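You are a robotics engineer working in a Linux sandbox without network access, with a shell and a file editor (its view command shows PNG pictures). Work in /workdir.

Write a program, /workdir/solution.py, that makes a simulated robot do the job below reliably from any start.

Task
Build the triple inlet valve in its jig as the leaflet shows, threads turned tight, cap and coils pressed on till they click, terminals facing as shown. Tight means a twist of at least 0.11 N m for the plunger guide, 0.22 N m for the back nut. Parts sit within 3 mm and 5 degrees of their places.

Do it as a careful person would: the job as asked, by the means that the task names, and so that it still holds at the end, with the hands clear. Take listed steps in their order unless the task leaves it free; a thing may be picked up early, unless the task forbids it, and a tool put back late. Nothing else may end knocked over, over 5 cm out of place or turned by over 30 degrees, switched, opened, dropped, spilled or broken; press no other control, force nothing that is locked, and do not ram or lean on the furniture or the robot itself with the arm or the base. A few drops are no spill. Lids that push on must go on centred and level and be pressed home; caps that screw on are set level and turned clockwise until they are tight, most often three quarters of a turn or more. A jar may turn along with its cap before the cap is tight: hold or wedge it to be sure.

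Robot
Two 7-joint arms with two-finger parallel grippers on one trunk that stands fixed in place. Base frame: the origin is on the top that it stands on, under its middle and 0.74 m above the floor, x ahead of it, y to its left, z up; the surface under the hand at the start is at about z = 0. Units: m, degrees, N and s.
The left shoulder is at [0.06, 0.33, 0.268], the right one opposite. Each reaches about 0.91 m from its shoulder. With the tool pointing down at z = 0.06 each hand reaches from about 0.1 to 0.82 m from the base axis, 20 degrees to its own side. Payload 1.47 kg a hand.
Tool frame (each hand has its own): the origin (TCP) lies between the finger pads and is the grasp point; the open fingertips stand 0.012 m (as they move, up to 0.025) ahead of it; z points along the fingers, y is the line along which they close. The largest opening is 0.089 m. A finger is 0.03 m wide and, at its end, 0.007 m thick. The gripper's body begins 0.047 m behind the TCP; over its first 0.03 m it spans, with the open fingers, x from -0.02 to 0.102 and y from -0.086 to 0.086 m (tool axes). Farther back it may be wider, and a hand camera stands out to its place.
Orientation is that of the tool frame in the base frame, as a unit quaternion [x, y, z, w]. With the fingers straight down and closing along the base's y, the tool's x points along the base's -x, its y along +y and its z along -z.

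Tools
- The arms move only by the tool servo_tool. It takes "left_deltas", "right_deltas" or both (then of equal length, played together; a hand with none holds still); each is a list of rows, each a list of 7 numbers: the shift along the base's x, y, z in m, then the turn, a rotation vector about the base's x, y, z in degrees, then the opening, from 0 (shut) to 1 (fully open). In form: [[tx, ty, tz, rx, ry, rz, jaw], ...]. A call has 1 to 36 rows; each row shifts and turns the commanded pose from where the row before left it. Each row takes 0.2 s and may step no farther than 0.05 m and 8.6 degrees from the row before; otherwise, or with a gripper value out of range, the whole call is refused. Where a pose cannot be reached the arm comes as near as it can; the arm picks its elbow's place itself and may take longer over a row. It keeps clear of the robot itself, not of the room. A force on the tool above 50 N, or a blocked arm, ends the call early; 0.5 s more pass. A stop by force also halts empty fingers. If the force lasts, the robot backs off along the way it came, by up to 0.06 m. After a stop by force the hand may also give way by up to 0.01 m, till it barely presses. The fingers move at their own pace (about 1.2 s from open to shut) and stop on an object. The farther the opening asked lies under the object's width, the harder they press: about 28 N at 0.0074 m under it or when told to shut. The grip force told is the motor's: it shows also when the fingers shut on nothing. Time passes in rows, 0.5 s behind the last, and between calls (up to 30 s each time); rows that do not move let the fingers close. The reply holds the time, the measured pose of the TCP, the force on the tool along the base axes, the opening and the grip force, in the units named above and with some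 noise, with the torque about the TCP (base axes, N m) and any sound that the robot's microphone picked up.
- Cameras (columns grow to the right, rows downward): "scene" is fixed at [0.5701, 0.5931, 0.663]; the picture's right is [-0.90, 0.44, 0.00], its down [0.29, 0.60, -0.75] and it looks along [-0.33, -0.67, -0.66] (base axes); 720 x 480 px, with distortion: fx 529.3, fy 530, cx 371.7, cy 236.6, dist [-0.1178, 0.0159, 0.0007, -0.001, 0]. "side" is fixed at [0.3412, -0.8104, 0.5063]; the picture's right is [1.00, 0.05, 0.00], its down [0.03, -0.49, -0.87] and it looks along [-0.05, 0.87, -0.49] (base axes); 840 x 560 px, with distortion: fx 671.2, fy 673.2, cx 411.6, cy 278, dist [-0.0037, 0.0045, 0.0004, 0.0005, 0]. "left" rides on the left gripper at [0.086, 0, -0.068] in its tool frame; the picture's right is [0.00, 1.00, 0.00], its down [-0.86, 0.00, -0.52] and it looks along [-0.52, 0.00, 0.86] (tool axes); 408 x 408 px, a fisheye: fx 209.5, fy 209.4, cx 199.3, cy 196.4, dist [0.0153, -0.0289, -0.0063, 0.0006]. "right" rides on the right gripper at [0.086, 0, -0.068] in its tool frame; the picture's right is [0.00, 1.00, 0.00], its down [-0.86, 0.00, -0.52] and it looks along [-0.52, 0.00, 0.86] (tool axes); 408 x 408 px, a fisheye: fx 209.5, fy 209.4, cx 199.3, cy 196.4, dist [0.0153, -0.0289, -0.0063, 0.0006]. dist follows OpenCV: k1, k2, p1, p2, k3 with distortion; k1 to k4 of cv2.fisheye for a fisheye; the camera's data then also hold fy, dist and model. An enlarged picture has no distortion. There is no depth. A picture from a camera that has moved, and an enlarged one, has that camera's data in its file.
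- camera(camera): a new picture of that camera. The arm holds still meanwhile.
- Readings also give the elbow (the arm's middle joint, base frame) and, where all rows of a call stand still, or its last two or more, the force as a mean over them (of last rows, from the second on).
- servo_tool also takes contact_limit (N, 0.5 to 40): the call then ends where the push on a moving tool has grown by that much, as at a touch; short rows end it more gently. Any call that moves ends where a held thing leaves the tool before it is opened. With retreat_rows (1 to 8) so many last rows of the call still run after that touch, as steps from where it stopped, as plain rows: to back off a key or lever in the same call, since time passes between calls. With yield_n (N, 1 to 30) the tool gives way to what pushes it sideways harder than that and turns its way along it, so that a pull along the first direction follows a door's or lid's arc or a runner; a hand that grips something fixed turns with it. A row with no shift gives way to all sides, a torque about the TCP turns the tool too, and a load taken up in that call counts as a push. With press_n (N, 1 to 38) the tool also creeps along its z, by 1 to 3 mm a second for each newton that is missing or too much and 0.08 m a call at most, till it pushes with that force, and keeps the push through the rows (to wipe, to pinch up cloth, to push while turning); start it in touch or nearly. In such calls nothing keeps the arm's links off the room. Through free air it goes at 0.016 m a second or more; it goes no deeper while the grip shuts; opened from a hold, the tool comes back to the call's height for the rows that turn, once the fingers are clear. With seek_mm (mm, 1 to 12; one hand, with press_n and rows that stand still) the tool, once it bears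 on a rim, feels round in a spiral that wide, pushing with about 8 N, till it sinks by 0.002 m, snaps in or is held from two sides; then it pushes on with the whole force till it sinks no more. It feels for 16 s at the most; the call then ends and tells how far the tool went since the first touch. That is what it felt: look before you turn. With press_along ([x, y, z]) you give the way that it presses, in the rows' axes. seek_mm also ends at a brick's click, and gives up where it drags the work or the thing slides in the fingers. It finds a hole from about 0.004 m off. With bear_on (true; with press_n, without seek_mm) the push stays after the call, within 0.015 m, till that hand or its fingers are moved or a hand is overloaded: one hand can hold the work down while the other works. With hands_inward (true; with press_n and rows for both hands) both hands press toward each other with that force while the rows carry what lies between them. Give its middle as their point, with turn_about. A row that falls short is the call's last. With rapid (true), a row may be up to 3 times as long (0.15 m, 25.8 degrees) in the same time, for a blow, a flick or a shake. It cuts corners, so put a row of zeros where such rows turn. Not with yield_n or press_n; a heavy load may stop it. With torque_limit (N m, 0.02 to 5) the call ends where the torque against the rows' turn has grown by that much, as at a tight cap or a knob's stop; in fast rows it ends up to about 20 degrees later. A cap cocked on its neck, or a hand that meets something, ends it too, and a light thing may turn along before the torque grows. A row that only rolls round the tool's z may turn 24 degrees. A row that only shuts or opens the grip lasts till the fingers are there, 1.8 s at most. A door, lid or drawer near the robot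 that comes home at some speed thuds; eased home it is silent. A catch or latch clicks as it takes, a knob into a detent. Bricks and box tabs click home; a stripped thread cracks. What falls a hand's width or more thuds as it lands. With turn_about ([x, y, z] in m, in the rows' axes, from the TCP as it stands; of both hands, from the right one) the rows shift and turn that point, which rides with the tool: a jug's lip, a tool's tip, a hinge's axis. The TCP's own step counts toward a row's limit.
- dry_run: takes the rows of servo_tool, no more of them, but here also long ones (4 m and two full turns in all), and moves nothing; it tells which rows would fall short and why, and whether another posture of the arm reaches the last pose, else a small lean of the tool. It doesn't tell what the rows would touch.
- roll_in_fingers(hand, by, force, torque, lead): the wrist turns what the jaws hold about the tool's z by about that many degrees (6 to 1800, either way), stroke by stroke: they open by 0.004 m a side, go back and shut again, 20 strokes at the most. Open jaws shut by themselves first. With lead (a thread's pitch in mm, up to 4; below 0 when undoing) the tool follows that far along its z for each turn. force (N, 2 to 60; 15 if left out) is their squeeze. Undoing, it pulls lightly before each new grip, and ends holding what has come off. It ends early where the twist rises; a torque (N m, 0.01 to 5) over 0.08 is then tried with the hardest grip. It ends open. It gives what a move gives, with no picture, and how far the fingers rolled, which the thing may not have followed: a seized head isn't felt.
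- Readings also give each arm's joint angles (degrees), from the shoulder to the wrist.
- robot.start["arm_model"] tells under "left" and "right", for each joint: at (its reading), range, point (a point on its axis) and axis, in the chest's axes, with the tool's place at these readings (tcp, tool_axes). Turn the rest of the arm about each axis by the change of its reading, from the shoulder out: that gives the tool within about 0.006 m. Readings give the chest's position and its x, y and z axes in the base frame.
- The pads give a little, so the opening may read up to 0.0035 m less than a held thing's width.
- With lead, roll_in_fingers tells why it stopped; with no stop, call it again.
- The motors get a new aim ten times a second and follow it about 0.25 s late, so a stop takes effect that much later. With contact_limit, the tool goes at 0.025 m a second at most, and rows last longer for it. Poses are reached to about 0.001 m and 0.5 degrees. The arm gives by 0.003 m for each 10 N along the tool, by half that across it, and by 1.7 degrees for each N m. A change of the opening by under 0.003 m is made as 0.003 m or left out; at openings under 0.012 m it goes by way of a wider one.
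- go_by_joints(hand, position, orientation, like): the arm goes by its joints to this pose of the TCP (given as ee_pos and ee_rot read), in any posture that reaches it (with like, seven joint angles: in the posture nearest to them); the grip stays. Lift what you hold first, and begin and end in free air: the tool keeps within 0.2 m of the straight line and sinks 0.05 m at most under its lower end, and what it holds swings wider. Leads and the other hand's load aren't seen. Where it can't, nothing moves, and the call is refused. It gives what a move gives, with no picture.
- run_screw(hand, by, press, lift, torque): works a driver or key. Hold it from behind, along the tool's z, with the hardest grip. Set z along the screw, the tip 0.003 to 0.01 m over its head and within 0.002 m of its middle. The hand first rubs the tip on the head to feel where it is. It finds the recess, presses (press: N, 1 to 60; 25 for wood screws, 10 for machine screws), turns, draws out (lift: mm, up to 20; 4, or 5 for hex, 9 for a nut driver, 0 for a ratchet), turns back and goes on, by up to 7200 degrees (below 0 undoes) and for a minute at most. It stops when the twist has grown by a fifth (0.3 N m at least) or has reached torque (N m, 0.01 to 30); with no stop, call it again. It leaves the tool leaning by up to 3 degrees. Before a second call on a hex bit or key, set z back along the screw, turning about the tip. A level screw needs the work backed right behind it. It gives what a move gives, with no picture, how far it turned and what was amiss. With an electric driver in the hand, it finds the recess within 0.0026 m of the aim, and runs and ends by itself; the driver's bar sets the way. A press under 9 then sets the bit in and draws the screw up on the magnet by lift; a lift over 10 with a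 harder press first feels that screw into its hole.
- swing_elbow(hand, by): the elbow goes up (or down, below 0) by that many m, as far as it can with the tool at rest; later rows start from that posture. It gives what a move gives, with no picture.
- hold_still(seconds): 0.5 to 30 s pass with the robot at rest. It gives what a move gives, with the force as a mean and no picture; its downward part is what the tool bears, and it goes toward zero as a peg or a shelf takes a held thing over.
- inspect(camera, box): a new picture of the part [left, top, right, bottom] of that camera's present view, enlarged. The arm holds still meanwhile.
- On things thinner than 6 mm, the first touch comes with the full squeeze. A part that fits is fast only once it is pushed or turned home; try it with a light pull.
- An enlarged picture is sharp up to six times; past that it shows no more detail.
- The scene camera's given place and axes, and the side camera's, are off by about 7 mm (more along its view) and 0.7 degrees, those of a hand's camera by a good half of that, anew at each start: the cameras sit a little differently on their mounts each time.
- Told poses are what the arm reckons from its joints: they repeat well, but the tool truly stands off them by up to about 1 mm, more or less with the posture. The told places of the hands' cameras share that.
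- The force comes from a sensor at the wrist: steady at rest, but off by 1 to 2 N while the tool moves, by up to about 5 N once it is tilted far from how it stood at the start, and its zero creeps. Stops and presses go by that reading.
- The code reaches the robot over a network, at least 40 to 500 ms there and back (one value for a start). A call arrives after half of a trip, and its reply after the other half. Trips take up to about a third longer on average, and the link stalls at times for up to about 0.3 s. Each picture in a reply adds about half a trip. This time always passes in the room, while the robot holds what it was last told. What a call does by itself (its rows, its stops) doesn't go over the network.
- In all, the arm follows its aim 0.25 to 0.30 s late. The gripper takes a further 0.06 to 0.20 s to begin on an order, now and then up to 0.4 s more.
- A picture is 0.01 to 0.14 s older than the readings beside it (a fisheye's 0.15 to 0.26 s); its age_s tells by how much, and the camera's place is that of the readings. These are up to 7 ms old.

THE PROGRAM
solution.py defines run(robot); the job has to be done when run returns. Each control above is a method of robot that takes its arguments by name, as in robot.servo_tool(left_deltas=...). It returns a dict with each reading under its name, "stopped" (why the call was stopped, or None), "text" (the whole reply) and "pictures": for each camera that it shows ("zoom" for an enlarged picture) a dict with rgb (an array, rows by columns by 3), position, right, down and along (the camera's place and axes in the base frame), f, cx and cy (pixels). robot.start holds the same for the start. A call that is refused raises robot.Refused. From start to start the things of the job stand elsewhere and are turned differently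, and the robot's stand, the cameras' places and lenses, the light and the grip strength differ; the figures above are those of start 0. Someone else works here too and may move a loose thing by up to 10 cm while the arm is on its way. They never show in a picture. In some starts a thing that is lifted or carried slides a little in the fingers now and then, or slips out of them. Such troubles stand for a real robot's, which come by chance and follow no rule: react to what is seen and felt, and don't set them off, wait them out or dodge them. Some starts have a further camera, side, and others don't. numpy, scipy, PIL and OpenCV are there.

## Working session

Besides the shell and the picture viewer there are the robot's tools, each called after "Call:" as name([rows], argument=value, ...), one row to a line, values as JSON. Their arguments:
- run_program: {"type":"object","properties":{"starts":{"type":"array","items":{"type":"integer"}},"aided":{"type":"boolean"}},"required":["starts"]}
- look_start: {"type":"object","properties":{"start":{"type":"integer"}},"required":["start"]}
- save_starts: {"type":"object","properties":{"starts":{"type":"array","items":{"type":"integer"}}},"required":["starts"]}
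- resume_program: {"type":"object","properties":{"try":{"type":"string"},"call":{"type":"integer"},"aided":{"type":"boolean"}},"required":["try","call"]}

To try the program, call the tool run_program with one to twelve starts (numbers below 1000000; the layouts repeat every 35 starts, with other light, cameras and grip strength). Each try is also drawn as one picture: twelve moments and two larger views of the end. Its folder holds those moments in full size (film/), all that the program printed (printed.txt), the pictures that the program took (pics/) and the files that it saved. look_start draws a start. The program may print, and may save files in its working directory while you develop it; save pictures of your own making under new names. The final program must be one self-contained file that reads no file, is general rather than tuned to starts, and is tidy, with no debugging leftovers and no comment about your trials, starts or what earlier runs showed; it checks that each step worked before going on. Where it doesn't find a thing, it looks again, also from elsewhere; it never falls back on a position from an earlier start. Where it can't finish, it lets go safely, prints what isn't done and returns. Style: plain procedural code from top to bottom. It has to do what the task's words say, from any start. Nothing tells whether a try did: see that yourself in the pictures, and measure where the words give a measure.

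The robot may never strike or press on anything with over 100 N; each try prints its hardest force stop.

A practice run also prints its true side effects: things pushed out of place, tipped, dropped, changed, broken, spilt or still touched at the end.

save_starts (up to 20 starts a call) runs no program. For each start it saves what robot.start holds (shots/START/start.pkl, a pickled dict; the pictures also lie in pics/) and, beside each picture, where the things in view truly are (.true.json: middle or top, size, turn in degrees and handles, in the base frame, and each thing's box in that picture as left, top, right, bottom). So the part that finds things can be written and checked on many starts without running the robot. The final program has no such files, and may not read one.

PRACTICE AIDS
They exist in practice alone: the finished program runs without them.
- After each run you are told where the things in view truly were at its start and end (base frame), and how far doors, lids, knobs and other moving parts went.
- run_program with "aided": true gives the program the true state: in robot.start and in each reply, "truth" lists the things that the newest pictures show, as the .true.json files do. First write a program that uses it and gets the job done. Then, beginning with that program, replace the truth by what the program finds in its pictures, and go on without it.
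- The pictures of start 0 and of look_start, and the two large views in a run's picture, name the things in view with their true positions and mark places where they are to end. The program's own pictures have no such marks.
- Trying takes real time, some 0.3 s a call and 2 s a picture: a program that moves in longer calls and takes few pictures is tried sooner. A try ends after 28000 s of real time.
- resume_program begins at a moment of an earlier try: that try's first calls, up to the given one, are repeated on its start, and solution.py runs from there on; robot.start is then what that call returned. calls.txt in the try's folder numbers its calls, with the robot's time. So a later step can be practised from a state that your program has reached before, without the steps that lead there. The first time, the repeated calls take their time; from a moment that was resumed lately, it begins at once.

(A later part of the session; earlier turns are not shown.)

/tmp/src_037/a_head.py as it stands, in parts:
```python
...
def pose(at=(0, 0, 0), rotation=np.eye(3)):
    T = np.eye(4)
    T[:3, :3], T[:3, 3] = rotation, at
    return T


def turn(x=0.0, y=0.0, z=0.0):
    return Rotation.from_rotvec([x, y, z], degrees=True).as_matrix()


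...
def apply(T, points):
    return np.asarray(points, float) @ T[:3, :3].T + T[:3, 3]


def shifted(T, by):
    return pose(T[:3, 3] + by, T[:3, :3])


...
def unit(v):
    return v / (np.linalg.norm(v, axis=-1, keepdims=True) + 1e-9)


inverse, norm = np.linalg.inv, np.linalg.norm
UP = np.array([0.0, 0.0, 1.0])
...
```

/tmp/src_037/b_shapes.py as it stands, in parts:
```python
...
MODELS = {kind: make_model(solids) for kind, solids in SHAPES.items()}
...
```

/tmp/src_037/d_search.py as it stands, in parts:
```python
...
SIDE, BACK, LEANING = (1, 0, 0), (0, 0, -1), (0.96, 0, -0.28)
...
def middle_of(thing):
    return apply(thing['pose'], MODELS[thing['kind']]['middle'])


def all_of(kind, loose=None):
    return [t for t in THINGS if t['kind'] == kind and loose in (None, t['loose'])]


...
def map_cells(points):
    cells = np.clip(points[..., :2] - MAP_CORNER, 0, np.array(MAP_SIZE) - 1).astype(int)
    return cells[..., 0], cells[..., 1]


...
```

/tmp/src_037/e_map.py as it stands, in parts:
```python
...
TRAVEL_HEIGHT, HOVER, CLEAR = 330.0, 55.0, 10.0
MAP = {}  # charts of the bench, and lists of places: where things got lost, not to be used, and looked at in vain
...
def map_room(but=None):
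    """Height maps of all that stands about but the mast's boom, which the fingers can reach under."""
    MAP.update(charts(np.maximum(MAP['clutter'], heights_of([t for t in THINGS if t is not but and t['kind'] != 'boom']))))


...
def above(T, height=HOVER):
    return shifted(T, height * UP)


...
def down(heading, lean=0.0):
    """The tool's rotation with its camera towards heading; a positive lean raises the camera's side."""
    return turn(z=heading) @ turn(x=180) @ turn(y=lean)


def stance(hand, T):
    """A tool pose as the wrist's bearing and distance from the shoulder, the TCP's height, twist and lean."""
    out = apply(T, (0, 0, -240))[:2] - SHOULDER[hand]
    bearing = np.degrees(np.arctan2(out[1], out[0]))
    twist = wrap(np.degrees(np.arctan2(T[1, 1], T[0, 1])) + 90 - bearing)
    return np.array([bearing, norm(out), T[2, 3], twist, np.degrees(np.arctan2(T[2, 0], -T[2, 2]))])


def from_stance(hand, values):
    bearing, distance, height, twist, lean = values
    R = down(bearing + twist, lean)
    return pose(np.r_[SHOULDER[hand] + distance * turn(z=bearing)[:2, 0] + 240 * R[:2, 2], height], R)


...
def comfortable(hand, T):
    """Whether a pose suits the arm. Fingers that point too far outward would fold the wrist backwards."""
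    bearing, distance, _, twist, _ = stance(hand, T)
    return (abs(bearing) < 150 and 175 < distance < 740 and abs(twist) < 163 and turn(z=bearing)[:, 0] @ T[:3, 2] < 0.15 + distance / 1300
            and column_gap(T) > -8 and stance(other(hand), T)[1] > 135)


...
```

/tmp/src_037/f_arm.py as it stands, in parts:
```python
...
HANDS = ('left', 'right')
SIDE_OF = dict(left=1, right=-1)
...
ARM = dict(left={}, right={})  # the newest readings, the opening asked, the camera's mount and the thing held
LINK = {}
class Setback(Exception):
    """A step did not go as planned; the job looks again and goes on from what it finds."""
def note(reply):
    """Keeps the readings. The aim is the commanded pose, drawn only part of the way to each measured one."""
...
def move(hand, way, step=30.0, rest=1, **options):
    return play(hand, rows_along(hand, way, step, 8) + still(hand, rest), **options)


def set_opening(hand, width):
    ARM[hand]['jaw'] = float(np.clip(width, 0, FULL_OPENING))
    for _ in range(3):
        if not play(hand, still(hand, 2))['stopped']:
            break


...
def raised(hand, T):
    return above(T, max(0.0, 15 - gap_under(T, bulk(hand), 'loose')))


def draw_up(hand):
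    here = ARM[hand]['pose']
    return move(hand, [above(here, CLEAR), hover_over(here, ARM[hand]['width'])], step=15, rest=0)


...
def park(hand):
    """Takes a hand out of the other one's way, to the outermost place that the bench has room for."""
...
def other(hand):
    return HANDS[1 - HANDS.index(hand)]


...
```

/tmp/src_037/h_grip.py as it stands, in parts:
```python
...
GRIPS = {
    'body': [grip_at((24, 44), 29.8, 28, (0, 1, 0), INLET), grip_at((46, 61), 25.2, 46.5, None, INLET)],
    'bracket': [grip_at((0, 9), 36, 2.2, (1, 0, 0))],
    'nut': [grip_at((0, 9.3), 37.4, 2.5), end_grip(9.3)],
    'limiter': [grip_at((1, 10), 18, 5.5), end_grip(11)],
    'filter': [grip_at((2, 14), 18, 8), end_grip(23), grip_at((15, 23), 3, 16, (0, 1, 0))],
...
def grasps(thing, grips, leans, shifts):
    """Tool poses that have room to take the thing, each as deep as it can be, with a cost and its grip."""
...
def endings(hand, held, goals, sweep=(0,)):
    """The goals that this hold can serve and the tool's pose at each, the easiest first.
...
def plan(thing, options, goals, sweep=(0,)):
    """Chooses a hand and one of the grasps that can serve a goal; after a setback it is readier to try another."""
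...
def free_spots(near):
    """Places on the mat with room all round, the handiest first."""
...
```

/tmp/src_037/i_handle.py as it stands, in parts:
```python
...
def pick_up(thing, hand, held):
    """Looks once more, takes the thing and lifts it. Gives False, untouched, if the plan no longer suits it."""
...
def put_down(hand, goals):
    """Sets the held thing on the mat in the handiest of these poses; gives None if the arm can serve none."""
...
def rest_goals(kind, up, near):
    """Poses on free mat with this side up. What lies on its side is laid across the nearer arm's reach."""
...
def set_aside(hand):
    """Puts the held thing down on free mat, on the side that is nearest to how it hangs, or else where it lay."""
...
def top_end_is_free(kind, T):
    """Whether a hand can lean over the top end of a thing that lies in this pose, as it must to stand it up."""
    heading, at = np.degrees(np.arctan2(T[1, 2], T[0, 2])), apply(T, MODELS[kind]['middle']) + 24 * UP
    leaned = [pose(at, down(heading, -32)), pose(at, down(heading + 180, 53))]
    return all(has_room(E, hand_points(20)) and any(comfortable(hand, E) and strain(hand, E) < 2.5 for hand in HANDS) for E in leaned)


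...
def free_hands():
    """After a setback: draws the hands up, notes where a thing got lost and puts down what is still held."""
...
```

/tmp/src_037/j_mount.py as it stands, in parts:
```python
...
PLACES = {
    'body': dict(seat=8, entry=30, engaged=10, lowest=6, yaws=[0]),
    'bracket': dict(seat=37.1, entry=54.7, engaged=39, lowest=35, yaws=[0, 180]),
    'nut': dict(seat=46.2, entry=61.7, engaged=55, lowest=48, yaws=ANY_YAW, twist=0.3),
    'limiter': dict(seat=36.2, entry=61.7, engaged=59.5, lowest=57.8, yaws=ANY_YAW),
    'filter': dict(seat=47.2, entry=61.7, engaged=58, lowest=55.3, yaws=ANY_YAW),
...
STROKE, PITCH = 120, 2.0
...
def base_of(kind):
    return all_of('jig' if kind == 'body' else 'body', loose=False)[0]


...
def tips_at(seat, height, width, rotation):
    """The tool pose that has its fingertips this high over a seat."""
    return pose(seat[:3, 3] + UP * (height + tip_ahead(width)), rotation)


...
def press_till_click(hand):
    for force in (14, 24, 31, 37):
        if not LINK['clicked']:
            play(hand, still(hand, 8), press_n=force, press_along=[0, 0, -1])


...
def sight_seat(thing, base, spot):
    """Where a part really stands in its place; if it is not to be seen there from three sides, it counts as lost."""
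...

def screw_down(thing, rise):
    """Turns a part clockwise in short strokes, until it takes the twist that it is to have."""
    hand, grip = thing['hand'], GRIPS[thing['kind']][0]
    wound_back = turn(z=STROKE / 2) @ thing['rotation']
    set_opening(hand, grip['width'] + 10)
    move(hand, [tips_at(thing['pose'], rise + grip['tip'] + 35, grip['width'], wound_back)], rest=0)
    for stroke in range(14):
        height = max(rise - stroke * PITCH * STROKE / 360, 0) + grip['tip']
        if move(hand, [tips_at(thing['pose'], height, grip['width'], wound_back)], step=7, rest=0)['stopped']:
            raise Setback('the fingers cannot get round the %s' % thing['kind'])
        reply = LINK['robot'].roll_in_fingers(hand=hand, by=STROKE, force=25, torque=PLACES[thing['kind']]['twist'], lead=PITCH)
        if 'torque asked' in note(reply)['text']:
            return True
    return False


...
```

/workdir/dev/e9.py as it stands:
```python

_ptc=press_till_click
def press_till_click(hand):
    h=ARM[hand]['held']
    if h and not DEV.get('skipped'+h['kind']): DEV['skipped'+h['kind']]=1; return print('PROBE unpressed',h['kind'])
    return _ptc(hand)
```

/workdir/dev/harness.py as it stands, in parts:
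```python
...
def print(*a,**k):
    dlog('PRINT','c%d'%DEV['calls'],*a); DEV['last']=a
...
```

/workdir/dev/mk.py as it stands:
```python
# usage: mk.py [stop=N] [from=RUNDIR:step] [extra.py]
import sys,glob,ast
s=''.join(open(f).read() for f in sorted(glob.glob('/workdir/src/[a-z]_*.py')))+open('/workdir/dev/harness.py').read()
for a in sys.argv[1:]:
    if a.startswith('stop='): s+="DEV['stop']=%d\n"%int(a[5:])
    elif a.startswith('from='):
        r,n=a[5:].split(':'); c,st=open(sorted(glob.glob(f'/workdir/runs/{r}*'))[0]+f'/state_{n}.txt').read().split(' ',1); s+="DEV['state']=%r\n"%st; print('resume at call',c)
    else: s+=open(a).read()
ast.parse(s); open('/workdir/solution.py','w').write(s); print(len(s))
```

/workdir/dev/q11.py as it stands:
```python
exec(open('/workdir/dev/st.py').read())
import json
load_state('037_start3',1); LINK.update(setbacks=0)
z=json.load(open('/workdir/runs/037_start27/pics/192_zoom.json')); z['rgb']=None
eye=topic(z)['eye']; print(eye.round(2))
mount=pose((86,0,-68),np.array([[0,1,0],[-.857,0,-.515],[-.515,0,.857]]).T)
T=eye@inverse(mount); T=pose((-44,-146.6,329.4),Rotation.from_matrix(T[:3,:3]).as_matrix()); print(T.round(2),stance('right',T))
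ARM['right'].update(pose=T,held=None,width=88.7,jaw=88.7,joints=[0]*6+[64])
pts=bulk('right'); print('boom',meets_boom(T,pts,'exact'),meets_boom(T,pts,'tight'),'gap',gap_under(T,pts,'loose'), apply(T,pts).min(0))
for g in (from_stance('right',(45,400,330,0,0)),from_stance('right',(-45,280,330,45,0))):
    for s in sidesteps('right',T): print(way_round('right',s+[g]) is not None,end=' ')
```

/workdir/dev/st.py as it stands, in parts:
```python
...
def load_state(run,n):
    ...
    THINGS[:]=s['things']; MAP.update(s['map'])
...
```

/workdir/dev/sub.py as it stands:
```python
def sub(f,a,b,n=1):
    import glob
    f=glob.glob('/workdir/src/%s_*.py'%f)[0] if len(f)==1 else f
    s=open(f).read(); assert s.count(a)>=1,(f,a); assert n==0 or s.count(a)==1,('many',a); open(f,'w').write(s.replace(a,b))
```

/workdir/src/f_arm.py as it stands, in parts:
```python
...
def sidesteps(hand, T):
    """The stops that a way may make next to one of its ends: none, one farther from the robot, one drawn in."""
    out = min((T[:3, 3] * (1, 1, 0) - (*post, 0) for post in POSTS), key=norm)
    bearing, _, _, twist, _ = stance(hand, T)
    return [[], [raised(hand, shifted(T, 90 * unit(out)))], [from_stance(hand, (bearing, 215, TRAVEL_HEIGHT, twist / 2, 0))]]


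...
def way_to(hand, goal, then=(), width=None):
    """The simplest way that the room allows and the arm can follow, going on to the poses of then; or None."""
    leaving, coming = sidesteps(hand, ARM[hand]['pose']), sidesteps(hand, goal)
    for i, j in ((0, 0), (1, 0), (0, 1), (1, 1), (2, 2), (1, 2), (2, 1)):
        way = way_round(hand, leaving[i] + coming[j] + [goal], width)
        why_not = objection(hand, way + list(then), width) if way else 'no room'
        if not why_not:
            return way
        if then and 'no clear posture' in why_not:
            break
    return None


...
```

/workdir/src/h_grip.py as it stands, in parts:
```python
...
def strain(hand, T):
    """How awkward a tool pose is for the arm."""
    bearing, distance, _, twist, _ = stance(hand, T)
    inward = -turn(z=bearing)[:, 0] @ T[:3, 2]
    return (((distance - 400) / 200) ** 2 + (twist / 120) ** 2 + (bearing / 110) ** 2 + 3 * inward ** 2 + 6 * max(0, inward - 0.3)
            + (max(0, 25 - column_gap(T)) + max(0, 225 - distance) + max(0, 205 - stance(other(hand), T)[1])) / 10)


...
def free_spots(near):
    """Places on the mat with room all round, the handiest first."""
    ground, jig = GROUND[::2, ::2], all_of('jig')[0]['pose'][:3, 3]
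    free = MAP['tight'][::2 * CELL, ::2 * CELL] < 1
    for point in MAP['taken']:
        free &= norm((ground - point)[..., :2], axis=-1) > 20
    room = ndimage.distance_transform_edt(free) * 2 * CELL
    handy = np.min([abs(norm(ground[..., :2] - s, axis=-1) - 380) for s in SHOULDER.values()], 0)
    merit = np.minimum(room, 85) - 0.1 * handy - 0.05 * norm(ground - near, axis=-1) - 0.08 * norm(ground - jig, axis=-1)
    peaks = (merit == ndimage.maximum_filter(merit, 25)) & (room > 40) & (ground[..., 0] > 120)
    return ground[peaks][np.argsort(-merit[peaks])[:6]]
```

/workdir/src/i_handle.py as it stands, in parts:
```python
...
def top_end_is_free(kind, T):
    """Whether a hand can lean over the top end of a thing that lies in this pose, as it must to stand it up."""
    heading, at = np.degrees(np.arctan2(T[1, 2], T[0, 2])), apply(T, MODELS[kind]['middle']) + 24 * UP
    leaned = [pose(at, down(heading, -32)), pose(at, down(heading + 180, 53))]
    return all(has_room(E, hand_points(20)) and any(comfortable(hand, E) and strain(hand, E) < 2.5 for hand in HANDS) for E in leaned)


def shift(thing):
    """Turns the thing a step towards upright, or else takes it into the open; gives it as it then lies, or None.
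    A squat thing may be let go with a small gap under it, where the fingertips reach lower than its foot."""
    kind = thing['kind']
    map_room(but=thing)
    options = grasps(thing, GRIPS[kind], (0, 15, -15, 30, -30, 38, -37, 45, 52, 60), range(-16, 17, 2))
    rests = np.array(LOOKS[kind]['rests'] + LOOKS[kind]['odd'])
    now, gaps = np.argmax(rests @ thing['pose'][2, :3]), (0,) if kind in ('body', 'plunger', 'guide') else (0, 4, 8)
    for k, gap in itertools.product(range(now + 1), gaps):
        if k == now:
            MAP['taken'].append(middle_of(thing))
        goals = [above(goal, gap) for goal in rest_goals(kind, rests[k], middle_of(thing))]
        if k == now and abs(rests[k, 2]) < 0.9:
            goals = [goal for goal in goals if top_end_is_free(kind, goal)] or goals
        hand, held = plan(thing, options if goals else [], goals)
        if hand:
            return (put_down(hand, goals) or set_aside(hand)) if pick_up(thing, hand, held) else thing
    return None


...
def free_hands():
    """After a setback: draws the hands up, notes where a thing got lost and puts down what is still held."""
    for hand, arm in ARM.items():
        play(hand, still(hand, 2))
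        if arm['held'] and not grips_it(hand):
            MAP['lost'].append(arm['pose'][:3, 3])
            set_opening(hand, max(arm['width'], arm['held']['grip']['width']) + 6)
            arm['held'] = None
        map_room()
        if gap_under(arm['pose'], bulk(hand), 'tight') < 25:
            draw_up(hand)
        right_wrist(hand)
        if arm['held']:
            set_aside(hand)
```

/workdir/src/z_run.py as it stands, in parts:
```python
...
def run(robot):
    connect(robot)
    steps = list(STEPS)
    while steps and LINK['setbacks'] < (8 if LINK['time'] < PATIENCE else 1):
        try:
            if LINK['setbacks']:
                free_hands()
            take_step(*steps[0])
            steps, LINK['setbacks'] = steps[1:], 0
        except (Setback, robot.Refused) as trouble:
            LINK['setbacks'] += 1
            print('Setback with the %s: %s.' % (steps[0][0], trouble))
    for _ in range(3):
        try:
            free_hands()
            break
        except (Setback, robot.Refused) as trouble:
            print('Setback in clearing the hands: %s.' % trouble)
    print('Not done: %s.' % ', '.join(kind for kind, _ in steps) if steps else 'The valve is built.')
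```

```bash
cd /workdir; cat > /tmp/ed.py <<'E'
exec(open('/workdir/dev/sub.py').read())
s=open('/workdir/src/j_mount.py').read()
a=s.index("def screw_down("); 
s=s[:a]+'''def reach_round(thing, rise, rotation, extra):
    """Brings the open fingers down round a part that stands this high over its seat."""
    hand, grip = thing['hand'], GRIPS[thing['kind']][0]
    set_opening(hand, grip['width'] + extra)
    for height, step in ((35, 30), (0, 7)):
        if move(hand, [tips_at(thing['pose'], rise + grip['tip'] + height, grip['width'], rotation)], step=step, rest=0)['stopped']:
            raise Setback('the fingers cannot get round the %s' % thing['kind'])


def screw_down(thing, rise):
    """Turns a part clockwise in short strokes, until it takes the twist that it is to have."""
    hand, grip = thing['hand'], GRIPS[thing['kind']][0]
    wound_back = turn(z=STROKE / 2) @ thing['rotation']
    reach_round(thing, rise, wound_back, 10)
    for stroke in range(1, 15):
        reply = LINK['robot'].roll_in_fingers(hand=hand, by=STROKE, force=25, torque=PLACES[thing['kind']]['twist'], lead=PITCH)
        if 'torque asked' in note(reply)['text']:
            return True
        height = max(rise - stroke * PITCH * STROKE / 360, 0) + grip['tip']
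        if move(hand, [tips_at(thing['pose'], height, grip['width'], wound_back)], step=7, rest=0)['stopped']:
            raise Setback('the fingers cannot turn back round the %s' % thing['kind'])
    return False


def press_home(thing, rise):
    """Takes hold of a cap or a coil that has not clicked, and presses it on."""
    hand, grip = thing['hand'], GRIPS[thing['kind']][0]
    reach_round(thing, rise, thing['rotation'], 8)
    LINK['clicked'] = False
    set_opening(hand, grip['width'] - grip['give'])
    press_till_click(hand)
    set_opening(hand, grip['width'] + 6)
    return LINK['clicked']


def pat_down(thing, rise):
    """Pushes a diaphragm lightly into its seat with the shut fingertips."""
    hand, top = thing['hand'], rise + MODELS[thing['kind']]['rough'][:, 2].max()
    set_opening(hand, 0)
    move(hand, [tips_at(thing['pose'], top + 20, 0, thing['rotation'])])
    move(hand, [tips_at(thing['pose'], top + 7, 0, thing['rotation'])], step=7)
    move(hand, [tips_at(thing['pose'], top - 4, 0, thing['rotation'])], step=2, contact_limit=3)
    return True


def make_fast(thing, spot):
    """Screws or presses a part that stands in its place, as it needs, until a look shows it home.
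    A screwed part that looks a little high is tightened a second time, and then counts as home."""
    kind, hand = thing['kind'], thing['hand']
    place, base = PLACES[kind], base_of(kind)
    fasten = screw_down if 'twist' in place else press_home if 'clicks' in place else pat_down if kind == 'diaphragm' else None
    park(other(hand))
    for _ in range(4):
        seen = sight_seat(thing, base, spot)
        rise = seen[2, 3] - thing['pose'][2, 3]
        leeway = 4.5 if kind == 'plunger' else 3.6 if thing['fastened'] > 1 or 'clicks' in place else 2.4
        thing['done'] = thing['fastened'] > 0 and rise < leeway
        if thing['done']:
            return
        if not fasten:
            break
        thing['fastened'] += fasten(thing, max(rise, 0))
        draw_up(hand)
    if 'twist' not in place and not ('clicks' in place and thing['fastened']):
        thing.update(pose=seen, loose=True)
    raise Setback('the %s does not go home' % kind)
'''
open('/workdir/src/j_mount.py','w').write(s)
sub('i','''    """Whether a hand can lean over the top end of a thing that lies in this pose, as it must to stand it up."""
    heading, at = np.degrees(np.arctan2(T[1, 2], T[0, 2])), apply(T, MODELS[kind]['middle']) + 24 * UP
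    leaned = [pose(at, down(heading, -32)), pose(at, down(heading + 180, 53))]
''','''    """Whether a hand can lean over the top end of a thing that lies so, or rolls a little, as it must to stand it up."""
    heading, at = np.degrees(np.arctan2(T[1, 2], T[0, 2])), apply(T, MODELS[kind]['middle']) * (1, 1, 0) + 30 * UP
    leaned = [pose(at + ahead * turn(z=heading + roll)[:, 0], down(heading + roll + back, lean))
              for roll, ahead in ((-12, 15), (0, 0), (12, 15)) for back, lean in ((0, -37), (180, 53))]
''')
sub('i','''        if k == now:
            MAP['taken'].append(middle_of(thing))
        goals = [above(goal, gap) for goal in rest_goals(kind, rests[k], middle_of(thing))]
        if k == now and abs(rests[k, 2]) < 0.9:
            goals = [goal for goal in goals if top_end_is_free(kind, goal)] or goals
        hand, held = plan(thing, options if goals else [], goals)
        if hand:
            return (put_down(hand, goals) or set_aside(hand)) if pick_up(thing, hand, held) else thing
    return None
''','''        if k == min(now, 1):
            MAP['taken'].append(middle_of(thing))
        anywhere = [above(goal, gap) for goal in rest_goals(kind, rests[k], middle_of(thing))]
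        promising = [goal for goal in anywhere if abs(rests[k, 2]) < 0.9 and top_end_is_free(kind, goal)]
        for goals in filter(None, (promising, anywhere)):
            hand, held = plan(thing, options, goals)
            if hand:
                return (put_down(hand, goals) or set_aside(hand)) if pick_up(thing, hand, held) else thing
    return None
''')
sub('i','''    """After a setback: draws the hands up, notes where a thing got lost and puts down what is still held."""''',
'''    """Draws the hands up, notes where a thing got lost, puts down what is still held and parks the hands."""''')
sub('i','''        if arm['held']:
            set_aside(hand)
''','''        if arm['held']:
            set_aside(hand)
    for hand in HANDS:
        park(hand)
''')
sub('z','''            free_hands()
            for hand in HANDS:
                park(hand)
            break''','''            free_hands()
            break''')
sub('f','''    """The stops that a way may make next to one of its ends: none, one farther from the robot, one drawn in."""''',
'''    """The stops that a way may make next to one of its ends: none, one farther from the robot, one drawn in, one swung ahead."""''')
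sub('f','''    bearing, _, _, twist, _ = stance(hand, T)
    return [[], [raised(hand, shifted(T, 90 * unit(out)))], [from_stance(hand, (bearing, 215, TRAVEL_HEIGHT, twist / 2, 0))]]''',
'''    bearing, distance, _, twist, _ = stance(hand, T)
    return [[], [raised(hand, shifted(T, 90 * unit(out)))], [from_stance(hand, (bearing, 215, TRAVEL_HEIGHT, twist / 2, 0))],
            [from_stance(hand, (bearing / 3, min(distance, 450), TRAVEL_HEIGHT, twist, 0))]]''')
sub('f',"(2, 2), (1, 2), (2, 1)):","(2, 2), (1, 2), (2, 1), (3, 0), (3, 1)):")
E
python3 /tmp/ed.py; python3 dev/q11.py | tail -1; echo
cat > dev/q12.py <<'E'
exec(open('/workdir/dev/st.py').read())
for run in ('037_start3','037_start29','037_start2','037_start31'):
  load_state(run,12); LINK.update(setbacks=0)
  for h in HANDS:
    ARM[h]['pose']=from_stance(h,(SIDE_OF[h]*45,280,330,-SIDE_OF[h]*45,0)); ARM[h]['joints']=[0]*7; ARM[h]['held']=None
  thing=all_of('guide')[0]; map_room(but=thing)
  G=rest_goals('guide',np.array(LEANING),middle_of(thing)); P=[g for g in G if top_end_is_free('guide',g)]
  ups=rest_goals('guide',UP,middle_of(thing)); ok=[]
  for g in P[::max(1,len(P)//6)]:
    thing['pose']=g
    o=grasps(thing, GRIPS['guide'][:1], (-37,), range(-16, 17, 2))
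    ok.append(sum(bool(comfortable(h,T) and endings(h,dict(kind='guide',in_hand=inverse(T)@g,grip=gr),ups)) for c,T,gr in o for h in HANDS))
  print(run,len(G),len(P),ok)
E
python3 dev/q12.py
```

```text
False False False True True False False True 
037_start3 26 0 []
037_start29 24 1 [4]
037_start2 32 3 [4, 4, 8]
037_start31 36 5 [8, 4, 4, 4, 8]
```

```bash
cd /workdir; cat > /tmp/ed.py <<'E'
exec(open('/workdir/dev/sub.py').read())
sub('i','''    leaned = [pose(at + ahead * turn(z=heading + roll)[:, 0], down(heading + roll + back, lean))
              for roll, ahead in ((-12, 15), (0, 0), (12, 15)) for back, lean in ((0, -37), (180, 53))]
''','''    leaned = [pose(at + ahead * turn(z=heading + roll)[:, 0], down(heading + roll, -37)) for roll, ahead in ((-8, 15), (0, 0), (8, 15))]
''')
E
python3 /tmp/ed.py; python3 dev/q12.py; cat >> dev/q12.py <<'E'
  if run=='037_start3':
    print(free_spots(middle_of(thing)).round().tolist())
    im=cv2.applyColorMap(np.uint8(np.minimum(MAP['exact'],300)**.6*8.3),cv2.COLORMAP_TURBO)
    for g in G:
        m=apply(g,MODELS['guide']['middle']); d=unit(g[:3,2]*(1,1,0)); a=map_cells(m); b=map_cells(m+40*d)
        cv2.line(im,(int(a[1]),int(a[0])),(int(b[1]),int(b[0])),(255,255,255) if any(g is p for p in P) else (0,0,255),1)
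    cv2.imwrite('/workdir/dev/a.png',im[200:950,350:1450][::-1,::-1])
E
python3 dev/q12.py | head -2 | tail -1
```

```text
037_start3 26 2 [4, 4]
037_start29 24 7 [4, 4, 4, 4, 4, 4, 6]
037_start2 32 9 [4, 4, 4, 4, 4, 4, 8, 8, 8]
037_start31 36 13 [8, 8, 4, 4, 4, 4, 8]
[[372.0, -188.0, 0.0], [176.0, -32.0, 0.0], [408.0, 184.0, 0.0], [436.0, -56.0, 0.0], [156.0, 256.0, 0.0]]
```

View /workdir/dev/a.png

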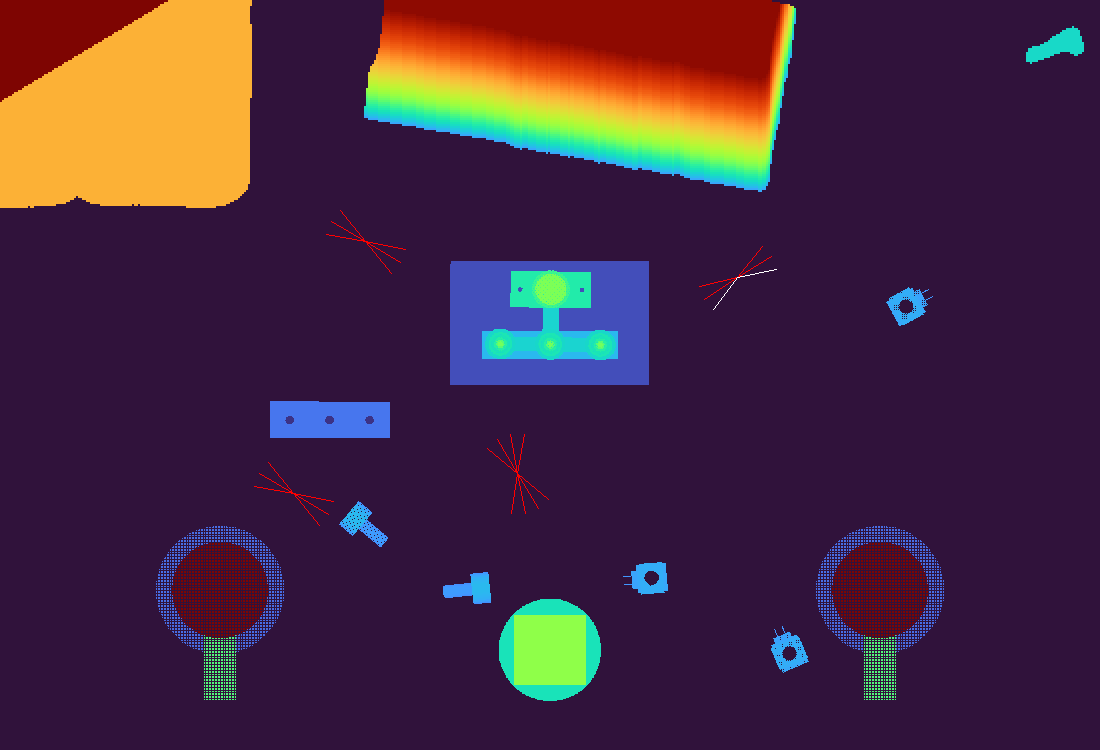

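```bash
cd /workdir; cat > /tmp/ed.py <<'E'
exec(open('/workdir/dev/sub.py').read())
sub('h','''    peaks = (merit == ndimage.maximum_filter(merit, 25)) & (room > 40) & (ground[..., 0] > 120)
    return ground[peaks][np.argsort(-merit[peaks])[:6]]
''','''    usable = (room > 40) & (ground[..., 0] > 120) & (handy < 200)
    spots, places = [], ground[usable][np.argsort(-merit[usable])]
    while len(places) and len(spots) < 9:
        spots.append(places[0])
        places = places[norm(places - places[0], axis=1) > 85]
    return spots
''')
E
python3 /tmp/ed.py; sed -i 's/free_spots(middle_of(thing)).round()/np.round(free_spots(middle_of(thing)))/' dev/q12.py; python3 dev/q12.py; python3 dev/mk.py dev/e9.py; rm -rf /tmp/src_038; cp -r src /tmp/src_038
```

```text
037_start3 60 23 [4, 8, 8, 4, 8, 4, 8, 4]
[[176.0, -32.0, 0.0], [372.0, -188.0, 0.0], [176.0, 56.0, 0.0], [284.0, -188.0, 0.0], [180.0, -120.0, 0.0], [432.0, -300.0, 0.0], [408.0, 184.0, 0.0], [200.0, -204.0, 0.0], [276.0, -276.0, 0.0]]
037_start29 56 20 [4, 8, 8, 4, 4, 4, 4]
037_start2 58 24 [4, 2, 8, 8, 4, 4]
037_start31 56 17 [8, 8, 4, 8, 4, 8, 8, 8, 4]
105318
```

Call:
run_program(starts=[27,3,34,23,37,62,38,69], aided=true)

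```text
start 27: the program ran to its end; ended at 3917 s after 1809 calls; force stops 0; side effects: none; picture: runs/038_start27/film.png
truly, at the start (base frame, m): triple valve body middle [0.183, 0.165, 0.031], turned -14.0 degrees; valve diaphragm middle [0.09, 0.463, 0.007], turned 148.0 degrees; valve plunger middle [0.324, 0.194, 0.021], turned 176.0 degrees; valve diaphragm middle [0.416, 0.48, 0.007], turned 49.0 degrees; valve plunger middle [0.397, 0.232, 0.015], turned 44.0 degrees; valve diaphragm middle [0.345, 0.016, 0.007], turned 17.0 degrees; valve plunger middle [0.343, 0.17, 0.021], turned -92.0 degrees; valve bracket middle [0.2, -0.016, 0.005], turned -158.0 degrees; flow limiter middle [0.311, -0.026, 0.006], turned 54.0 degrees; basket filter middle [0.401, -0.004, 0.012], turned -76.0 degrees; plunger guide middle [0.395, 0.372, 0.015], turned -175.0 degrees; valve coil middle [0.298, -0.202, 0.013], turned -168.0 degrees; plunger guide middle [0.379, 0.554, 0.015], turned -87.0 degrees; valve coil middle [0.112, -0.059, 0.013], turned 15.0 degrees; plunger guide middle [0.164, 0.301, 0.015], turned 77.0 degrees; valve coil middle [0.119, 0.028, 0.013], turned 9.0 degrees
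truly, at the end (base frame, m): triple valve body middle [0.332, 0.15, 0.039], turned -89.0 degrees; valve diaphragm middle [0.304, 0.2, 0.051], turned -145.0 degrees; valve plunger middle [0.304, 0.2, 0.065], turned -139.0 degrees; valve diaphragm middle [0.305, 0.15, 0.051], turned -158.0 degrees; valve plunger middle [0.305, 0.1, 0.065], turned 52.0 degrees; valve diaphragm middle [0.305, 0.1, 0.051], turned 21.0 degrees; valve plunger middle [0.305, 0.151, 0.065], turned -52.0 degrees; valve bracket middle [0.36, 0.151, 0.05], turned -90.0 degrees; flow limiter middle [0.36, 0.151, 0.05], turned 102.0 degrees; basket filter middle [0.36, 0.151, 0.067], turned -43.0 degrees; plunger guide middle [0.305, 0.15, 0.066], turned -66.0 degrees; valve coil middle [0.298, -0.202, 0.013], turned -168.0 degrees; plunger guide middle [0.429, 0.611, 0.012], turned -87.0 degrees; valve coil middle [0.112, -0.059, 0.013], turned 15.0 degrees; plunger guide middle [0.306, 0.1, 0.066], turned -78.0 degrees; valve coil middle [0.119, 0.028, 0.013], turned 9.0 degrees
CRASH   File "solution.py", line 1930, in take_step     if DEV['t']>DEV.get('limit',3300): raise RuntimeError('ABORT time')                                        ^^^^^^^^^^^^^^^^^^^^^^^^^^^^^^^^ RuntimeError: ABORT time

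start 3: the program ran to its end; ended at 3978 s after 3445 calls; force stops 0; side effects: none; picture: runs/038_start3/film.png
truly, at the start (base frame, m): triple valve body middle [0.18, 0.022, 0.031], turned -92.0 degrees; valve diaphragm middle [0.412, 0.168, 0.007], turned -161.0 degrees; valve plunger middle [0.182, 0.262, 0.015], turned 169.0 degrees; valve diaphragm middle [0.191, 0.122, 0.007], turned -111.0 degrees; valve plunger middle [0.036, 0.217, 0.015], turned -123.0 degrees; valve diaphragm middle [0.25, 0.027, 0.007], turned 95.0 degrees; valve plunger middle [0.307, 0.158, 0.015], turned 108.0 degrees; valve bracket middle [0.322, -0.196, 0.005], turned -83.0 degrees; flow limiter middle [0.203, -0.088, 0.006], turned -152.0 degrees; basket filter middle [0.277, -0.29, 0.012], turned 126.0 degrees; plunger guide middle [0.061, 0.083, 0.015], turned 97.0 degrees; valve coil middle [0.071, -0.095, 0.013], turned -175.0 degrees; plunger guide middle [0.122, 0.183, 0.015], turned -131.0 degrees; valve coil middle [0.003, -0.238, 0.013], turned 113.0 degrees; plunger guide middle [0.298, 0.263, 0.015], turned 146.0 degrees; valve coil middle [0.346, -0.361, 0.013], turned 29.0 degrees
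truly, at the end (base frame, m): triple valve body middle [0.333, 0.0, 0.039], turned -90.0 degrees; valve diaphragm middle [0.305, 0.05, 0.051], turned -176.0 degrees; valve plunger middle [0.306, 0.0, 0.065], turned 126.0 degrees; valve diaphragm middle [0.305, 0.0, 0.051], turned -130.0 degrees; valve plunger middle [0.306, 0.051, 0.065], turned -125.0 degrees; valve diaphragm middle [0.305, -0.05, 0.051], turned 77.0 degrees; valve plunger middle [0.305, -0.05, 0.065], turned 93.0 degrees; valve bracket middle [0.36, 0.001, 0.05], turned -90.0 degrees; flow limiter middle [0.361, 0.0, 0.05], turned -132.0 degrees; basket filter middle [0.36, 0.0, 0.067], turned 168.0 degrees; plunger guide middle [0.306, -0.05, 0.066], turned -85.0 degrees; valve coil middle [0.299, -0.05, 0.073], turned -90.0 degrees; plunger guide middle [0.305, 0.0, 0.066], turned -9.0 degrees; valve coil middle [0.002, -0.239, 0.013], turned 115.0 degrees; plunger guide middle [0.305, 0.05, 0.066], turned -67.0 degrees; valve coil middle [0.299, 0.0, 0.073], turned -90.0 degrees
CRASH   File "solution.py", line 1930, in take_step     if DEV['t']>DEV.get('limit',3300): raise RuntimeError('ABORT time')                                        ^^^^^^^^^^^^^^^^^^^^^^^^^^^^^^^^ RuntimeError: ABORT time

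start 34: the program ran to its end; ended at 2106 s after 1080 calls; force stops 0; side effects: none; picture: runs/038_start34/film.png
truly, at the start (base frame, m): triple valve body middle [0.289, -0.159, 0.031], turned -3.0 degrees; valve diaphragm middle [0.202, 0.295, 0.007], turned -80.0 degrees; valve plunger middle [0.16, 0.096, 0.015], turned 145.0 degrees; valve diaphragm middle [0.295, 0.119, 0.007], turned 64.0 degrees; valve plunger middle [0.3, 0.178, 0.015], turned 168.0 degrees; valve diaphragm middle [0.275, 0.014, 0.007], turned 82.0 degrees; valve plunger middle [0.358, 0.191, 0.015], turned 62.0 degrees; valve bracket middle [0.071, -0.137, 0.005], turned -19.0 degrees; flow limiter middle [0.252, -0.352, 0.006], turned -32.0 degrees; basket filter middle [0.452, -0.108, 0.012], turned -157.0 degrees; plunger guide middle [0.288, 0.391, 0.015], turned -53.0 degrees; valve coil middle [0.439, -0.321, 0.013], turned 144.0 degrees; plunger guide middle [0.444, 0.372, 0.015], turned 12.0 degrees; valve coil middle [0.241, 0.067, 0.013], turned 8.0 degrees; plunger guide middle [0.291, -0.057, 0.015], turned 166.0 degrees; valve coil middle [0.416, -0.229, 0.013], turned 17.0 degrees
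truly, at the end (base frame, m): triple valve body middle [0.382, 0.049, 0.039], turned -90.0 degrees; valve diaphragm middle [0.355, 0.099, 0.051], turned -66.0 degrees; valve plunger middle [0.354, 0.099, 0.065], turned 130.0 degrees; valve diaphragm middle [0.355, 0.0, 0.051], turned 33.0 degrees; valve plunger middle [0.355, 0.0, 0.065], turned 151.0 degrees; valve diaphragm middle [0.355, 0.049, 0.051], turned 92.0 degrees; valve plunger middle [0.355, 0.049, 0.065], turned 52.0 degrees; valve bracket middle [0.41, 0.049, 0.05], turned -90.0 degrees; flow limiter middle [0.41, 0.049, 0.05], turned -58.0 degrees; basket filter middle [0.41, 0.049, 0.067], turned -150.0 degrees; plunger guide middle [0.355, 0.1, 0.066], turned 98.0 degrees; valve coil middle [0.349, 0.099, 0.073], turned -90.0 degrees; plunger guide middle [0.355, 0.05, 0.066], turned -64.0 degrees; valve coil middle [0.348, -0.001, 0.073], turned -90.0 degrees; plunger guide middle [0.355, 0.0, 0.066], turned -43.0 degrees; valve coil middle [0.348, 0.049, 0.073], turned -89.0 degrees
The valve is built.

start 23: the program ran to its end; ended at 2333 s after 1324 calls; force stops 0; side effects: none; picture: runs/038_start23/film.png
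truly, at the start (base frame, m): triple valve body middle [0.247, 0.05, 0.031], turned 88.0 degrees; valve diaphragm middle [0.222, -0.1, 0.007], turned 60.0 degrees; valve plunger middle [0.354, 0.049, 0.021], turned -80.0 degrees; valve diaphragm middle [0.346, 0.38, 0.007], turned -118.0 degrees; valve plunger middle [0.378, 0.21, 0.015], turned -131.0 degrees; valve diaphragm middle [0.189, 0.408, 0.007], turned 26.0 degrees; valve plunger middle [0.441, 0.423, 0.015], turned -13.0 degrees; valve bracket middle [0.3, -0.109, 0.005], turned 20.0 degrees; flow limiter middle [0.344, 0.191, 0.006], turned 133.0 degrees; basket filter middle [0.177, -0.086, 0.012], turned 116.0 degrees; plunger guide middle [0.431, 0.266, 0.015], turned 69.0 degrees; valve coil middle [0.345, -0.202, 0.013], turned -17.0 degrees; plunger guide middle [0.057, 0.15, 0.015], turned -172.0 degrees; valve coil middle [0.209, 0.233, 0.013], turned -80.0 degrees; plunger guide middle [0.416, -0.077, 0.015], turned 124.0 degrees; valve coil middle [0.288, -0.269, 0.013], turned 101.0 degrees
truly, at the end (base frame, m): triple valve body middle [0.382, 0.05, 0.039], turned -90.0 degrees; valve diaphragm middle [0.355, 0.001, 0.051], turned 81.0 degrees; valve diaphragm middle [0.355, 0.051, 0.051], turned -162.0 degrees; valve plunger middle [0.355, 0.001, 0.065], turned -159.0 degrees; valve diaphragm middle [0.355, 0.101, 0.051], turned -8.0 degrees; valve bracket middle [0.41, 0.051, 0.05], turned 90.0 degrees; flow limiter middle [0.41, 0.05, 0.05], turned 123.0 degrees; basket filter middle [0.41, 0.05, 0.067], turned 155.0 degrees; plunger guide middle [0.355, 0.051, 0.066], turned -110.0 degrees; valve coil middle [0.349, 0.05, 0.073], turned -89.0 degrees; plunger guide middle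 [0.355, 0.101, 0.066], turned -31.0 degrees; valve coil middle [0.348, 0.001, 0.073], turned -90.0 degrees; plunger guide middle [0.355, 0.001, 0.066], turned -54.0 degrees; valve coil middle [0.349, 0.101, 0.073], turned -91.0 degrees; back nut middle [0.41, 0.05, 0.058], turned 156.0 degrees; dust cap middle [0.41, 0.05, 0.073], turned -71.0 degrees
The valve is built.

start 37: the program ran to its end; ended at 2362 s after 1336 calls; force stops 0; side effects: none; picture: runs/038_start37/film.png
truly, at the start (base frame, m): triple valve body middle [0.242, -0.094, 0.031], turned 67.0 degrees; valve diaphragm middle [0.327, 0.115, 0.007], turned -44.0 degrees; valve plunger middle [0.146, 0.238, 0.015], turned 4.0 degrees; valve diaphragm middle [0.272, 0.037, 0.007], turned 24.0 degrees; valve plunger middle [0.206, 0.005, 0.015], turned -63.0 degrees; valve diaphragm middle [0.131, 0.115, 0.007], turned -42.0 degrees; valve plunger middle [0.34, 0.234, 0.015], turned 72.0 degrees; valve bracket middle [0.308, -0.258, 0.005], turned -145.0 degrees; flow limiter middle [0.431, -0.39, 0.006], turned -71.0 degrees; basket filter middle [0.169, -0.336, 0.012], turned 124.0 degrees; plunger guide middle [0.168, 0.177, 0.015], turned 129.0 degrees; valve coil middle [0.347, -0.348, 0.013], turned -13.0 degrees; plunger guide middle [0.266, 0.33, 0.015], turned -173.0 degrees; valve coil middle [0.187, -0.276, 0.013], turned -51.0 degrees; plunger guide middle [0.422, 0.171, 0.015], turned 148.0 degrees; valve coil middle [0.135, -0.202, 0.013], turned 137.0 degrees
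truly, at the end (base frame, m): triple valve body middle [0.382, -0.05, 0.039], turned -90.0 degrees; valve diaphragm middle [0.355, -0.05, 0.051], turned -60.0 degrees; valve plunger middle [0.356, 0.0, 0.065], turned 5.0 degrees; valve diaphragm middle [0.355, -0.099, 0.051], turned -5.0 degrees; valve plunger middle [0.355, -0.1, 0.065], turned -93.0 degrees; valve diaphragm middle [0.355, 0.0, 0.051], turned -73.0 degrees; valve plunger middle [0.355, -0.05, 0.065], turned 41.0 degrees; valve bracket middle [0.41, -0.05, 0.05], turned -90.0 degrees; flow limiter middle [0.41, -0.05, 0.05], turned -24.0 degrees; basket filter middle [0.41, -0.05, 0.067], turned 135.0 degrees; plunger guide middle [0.355, -0.049, 0.066], turned 75.0 degrees; valve coil middle [0.349, 0.001, 0.073], turned -90.0 degrees; plunger guide middle [0.355, 0.001, 0.066], turned 97.0 degrees; valve coil middle [0.349, -0.049, 0.073], turned -90.0 degrees; plunger guide middle [0.355, -0.099, 0.066], turned 84.0 degrees; valve coil middle [0.348, -0.099, 0.073], turned -91.0 degrees
The valve is built.

start 62: the program ran to its end; ended at 3077 s after 1687 calls; force stops 0; side effects: none; picture: runs/038_start62/film.png
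truly, at the start (base frame, m): triple valve body middle [0.183, 0.165, 0.031], turned -14.0 degrees; valve diaphragm middle [0.09, 0.463, 0.007], turned 148.0 degrees; valve plunger middle [0.324, 0.194, 0.021], turned 176.0 degrees; valve diaphragm middle [0.416, 0.48, 0.007], turned 49.0 degrees; valve plunger middle [0.397, 0.232, 0.015], turned 44.0 degrees; valve diaphragm middle [0.345, 0.016, 0.007], turned 17.0 degrees; valve plunger middle [0.343, 0.17, 0.021], turned -92.0 degrees; valve bracket middle [0.2, -0.016, 0.005], turned -158.0 degrees; flow limiter middle [0.311, -0.026, 0.006], turned 54.0 degrees; basket filter middle [0.401, -0.004, 0.012], turned -76.0 degrees; plunger guide middle [0.395, 0.372, 0.015], turned -175.0 degrees; valve coil middle [0.298, -0.202, 0.013], turned -168.0 degrees; plunger guide middle [0.379, 0.554, 0.015], turned -87.0 degrees; valve coil middle [0.112, -0.059, 0.013], turned 15.0 degrees; plunger guide middle [0.164, 0.301, 0.015], turned 77.0 degrees; valve coil middle [0.119, 0.028, 0.013], turned 9.0 degrees
truly, at the end (base frame, m): triple valve body middle [0.333, 0.15, 0.039], turned -90.0 degrees; valve diaphragm middle [0.306, 0.2, 0.051], turned -172.0 degrees; valve plunger middle [0.324, 0.194, 0.021], turned 176.0 degrees; valve diaphragm middle [0.305, 0.15, 0.051], turned 170.0 degrees; valve plunger middle [0.305, 0.1, 0.065], turned 114.0 degrees; valve diaphragm middle [0.305, 0.1, 0.051], turned 32.0 degrees; valve plunger middle [0.305, 0.15, 0.065], turned -67.0 degrees; valve bracket middle [0.361, 0.149, 0.05], turned -91.0 degrees; flow limiter middle [0.36, 0.149, 0.05], turned 71.0 degrees; basket filter middle [0.36, 0.149, 0.067], turned -97.0 degrees; plunger guide middle [0.305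, 0.15, 0.066], turned -75.0 degrees; valve coil middle [0.299, 0.2, 0.073], turned -90.0 degrees; plunger guide middle [0.305, 0.2, 0.066], turned 70.0 degrees; valve coil middle [0.299, 0.15, 0.073], turned -90.0 degrees; plunger guide middle [0.305, 0.1, 0.066], turned -37.0 degrees; valve coil middle [0.298, 0.1, 0.073], turned -91.0 degrees
The valve is built.

start 38: the program ran to its end; ended at 3320 s after 2134 calls; force stops 0; side effects: none; picture: runs/038_start38/film.png
truly, at the start (base frame, m): triple valve body middle [0.18, 0.022, 0.031], turned -92.0 degrees; valve diaphragm middle [0.412, 0.168, 0.007], turned -161.0 degrees; valve plunger middle [0.182, 0.262, 0.015], turned 169.0 degrees; valve diaphragm middle [0.191, 0.122, 0.007], turned -111.0 degrees; valve plunger middle [0.036, 0.217, 0.015], turned -123.0 degrees; valve diaphragm middle [0.25, 0.027, 0.007], turned 95.0 degrees; valve plunger middle [0.307, 0.158, 0.015], turned 108.0 degrees; valve bracket middle [0.322, -0.195, 0.005], turned -83.0 degrees; flow limiter middle [0.203, -0.088, 0.006], turned -152.0 degrees; basket filter middle [0.277, -0.29, 0.012], turned 126.0 degrees; plunger guide middle [0.061, 0.083, 0.015], turned 97.0 degrees; valve coil middle [0.071, -0.095, 0.013], turned -175.0 degrees; plunger guide middle [0.122, 0.184, 0.015], turned -131.0 degrees; valve coil middle [0.003, -0.238, 0.013], turned 113.0 degrees; plunger guide middle [0.298, 0.263, 0.015], turned 146.0 degrees; valve coil middle [0.346, -0.361, 0.013], turned 29.0 degrees
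truly, at the end (base frame, m): triple valve body middle [0.333, 0.0, 0.039], turned -90.0 degrees; valve diaphragm middle [0.305, 0.05, 0.051], turned -169.0 degrees; valve plunger middle [0.305, -0.001, 0.065], turned 155.0 degrees; valve diaphragm middle [0.305, -0.001, 0.051], turned -82.0 degrees; valve plunger middle [0.305, 0.05, 0.065], turned -124.0 degrees; valve diaphragm middle [0.305, -0.05, 0.051], turned 151.0 degrees; valve plunger middle [0.243, -0.002, 0.004], turned 1.0 degrees; valve bracket middle [0.361, 0.001, 0.05], turned -90.0 degrees; flow limiter middle [0.36, -0.001, 0.05], turned -170.0 degrees; basket filter middle [0.361, -0.001, 0.067], turned 164.0 degrees; plunger guide middle [0.305, -0.05, 0.066], turned 174.0 degrees; valve coil middle [0.299, -0.05, 0.073], turned -90.0 degrees; plunger guide middle [0.305, 0.0, 0.066], turned 163.0 degrees; valve coil middle [0.003, -0.238, 0.013], turned 113.0 degrees; plunger guide middle [0.305, 0.05, 0.066], turned -68.0 degrees; valve coil middle [0.299, 0.0, 0.073], turned -90.0 degrees
CRASH   File "solution.py", line 1930, in take_step     if DEV['t']>DEV.get('limit',3300): raise RuntimeError('ABORT time')                                        ^^^^^^^^^^^^^^^^^^^^^^^^^^^^^^^^ RuntimeError: ABORT time

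start 69: the program ran to its end; ended at 2015 s after 1134 calls; force stops 0; side effects: none; picture: runs/038_start69/film.png
truly, at the start (base frame, m): triple valve body middle [0.289, -0.159, 0.031], turned -3.0 degrees; valve diaphragm middle [0.202, 0.295, 0.007], turned -80.0 degrees; valve plunger middle [0.16, 0.096, 0.015], turned 145.0 degrees; valve diaphragm middle [0.295, 0.119, 0.007], turned 64.0 degrees; valve plunger middle [0.3, 0.178, 0.015], turned 168.0 degrees; valve diaphragm middle [0.275, 0.014, 0.007], turned 82.0 degrees; valve plunger middle [0.358, 0.191, 0.015], turned 62.0 degrees; valve bracket middle [0.071, -0.137, 0.005], turned -19.0 degrees; flow limiter middle [0.252, -0.352, 0.006], turned -32.0 degrees; basket filter middle [0.452, -0.108, 0.012], turned -157.0 degrees; plunger guide middle [0.288, 0.391, 0.015], turned -53.0 degrees; valve coil middle [0.439, -0.321, 0.013], turned 144.0 degrees; plunger guide middle [0.444, 0.372, 0.015], turned 12.0 degrees; valve coil middle [0.241, 0.067, 0.013], turned 8.0 degrees; plunger guide middle [0.291, -0.057, 0.015], turned 166.0 degrees; valve coil middle [0.416, -0.229, 0.013], turned 17.0 degrees
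truly, at the end (base frame, m): triple valve body middle [0.382, 0.05, 0.039], turned -91.0 degrees; valve diaphragm middle [0.356, 0.1, 0.051], turned -142.0 degrees; valve plunger middle [0.356, 0.1, 0.065], turned 114.0 degrees; valve diaphragm middle [0.355, 0.05, 0.051], turned 48.0 degrees; valve plunger middle [0.354, 0.0, 0.065], turned 150.0 degrees; valve diaphragm middle [0.354, 0.0, 0.051], turned 78.0 degrees; valve plunger middle [0.355, 0.05, 0.065], turned 46.0 degrees; valve bracket middle [0.41, 0.049, 0.05], turned -90.0 degrees; flow limiter middle [0.41, 0.05, 0.05], turned -28.0 degrees; basket filter middle [0.41, 0.05, 0.067], turned -147.0 degrees; plunger guide middle [0.356, 0.1, 0.066], turned 97.0 degrees; valve coil middle [0.349, 0.1, 0.073], turned -89.0 degrees; plunger guide middle [0.355, 0.05, 0.066], turned 115.0 degrees; valve coil middle [0.348, 0.0, 0.073], turned -91.0 degrees; plunger guide middle [0.355, 0.0, 0.066], turned -40.0 degrees; valve coil middle [0.349, 0.05, 0.073], turned -91.0 degrees
The valve is built.
```

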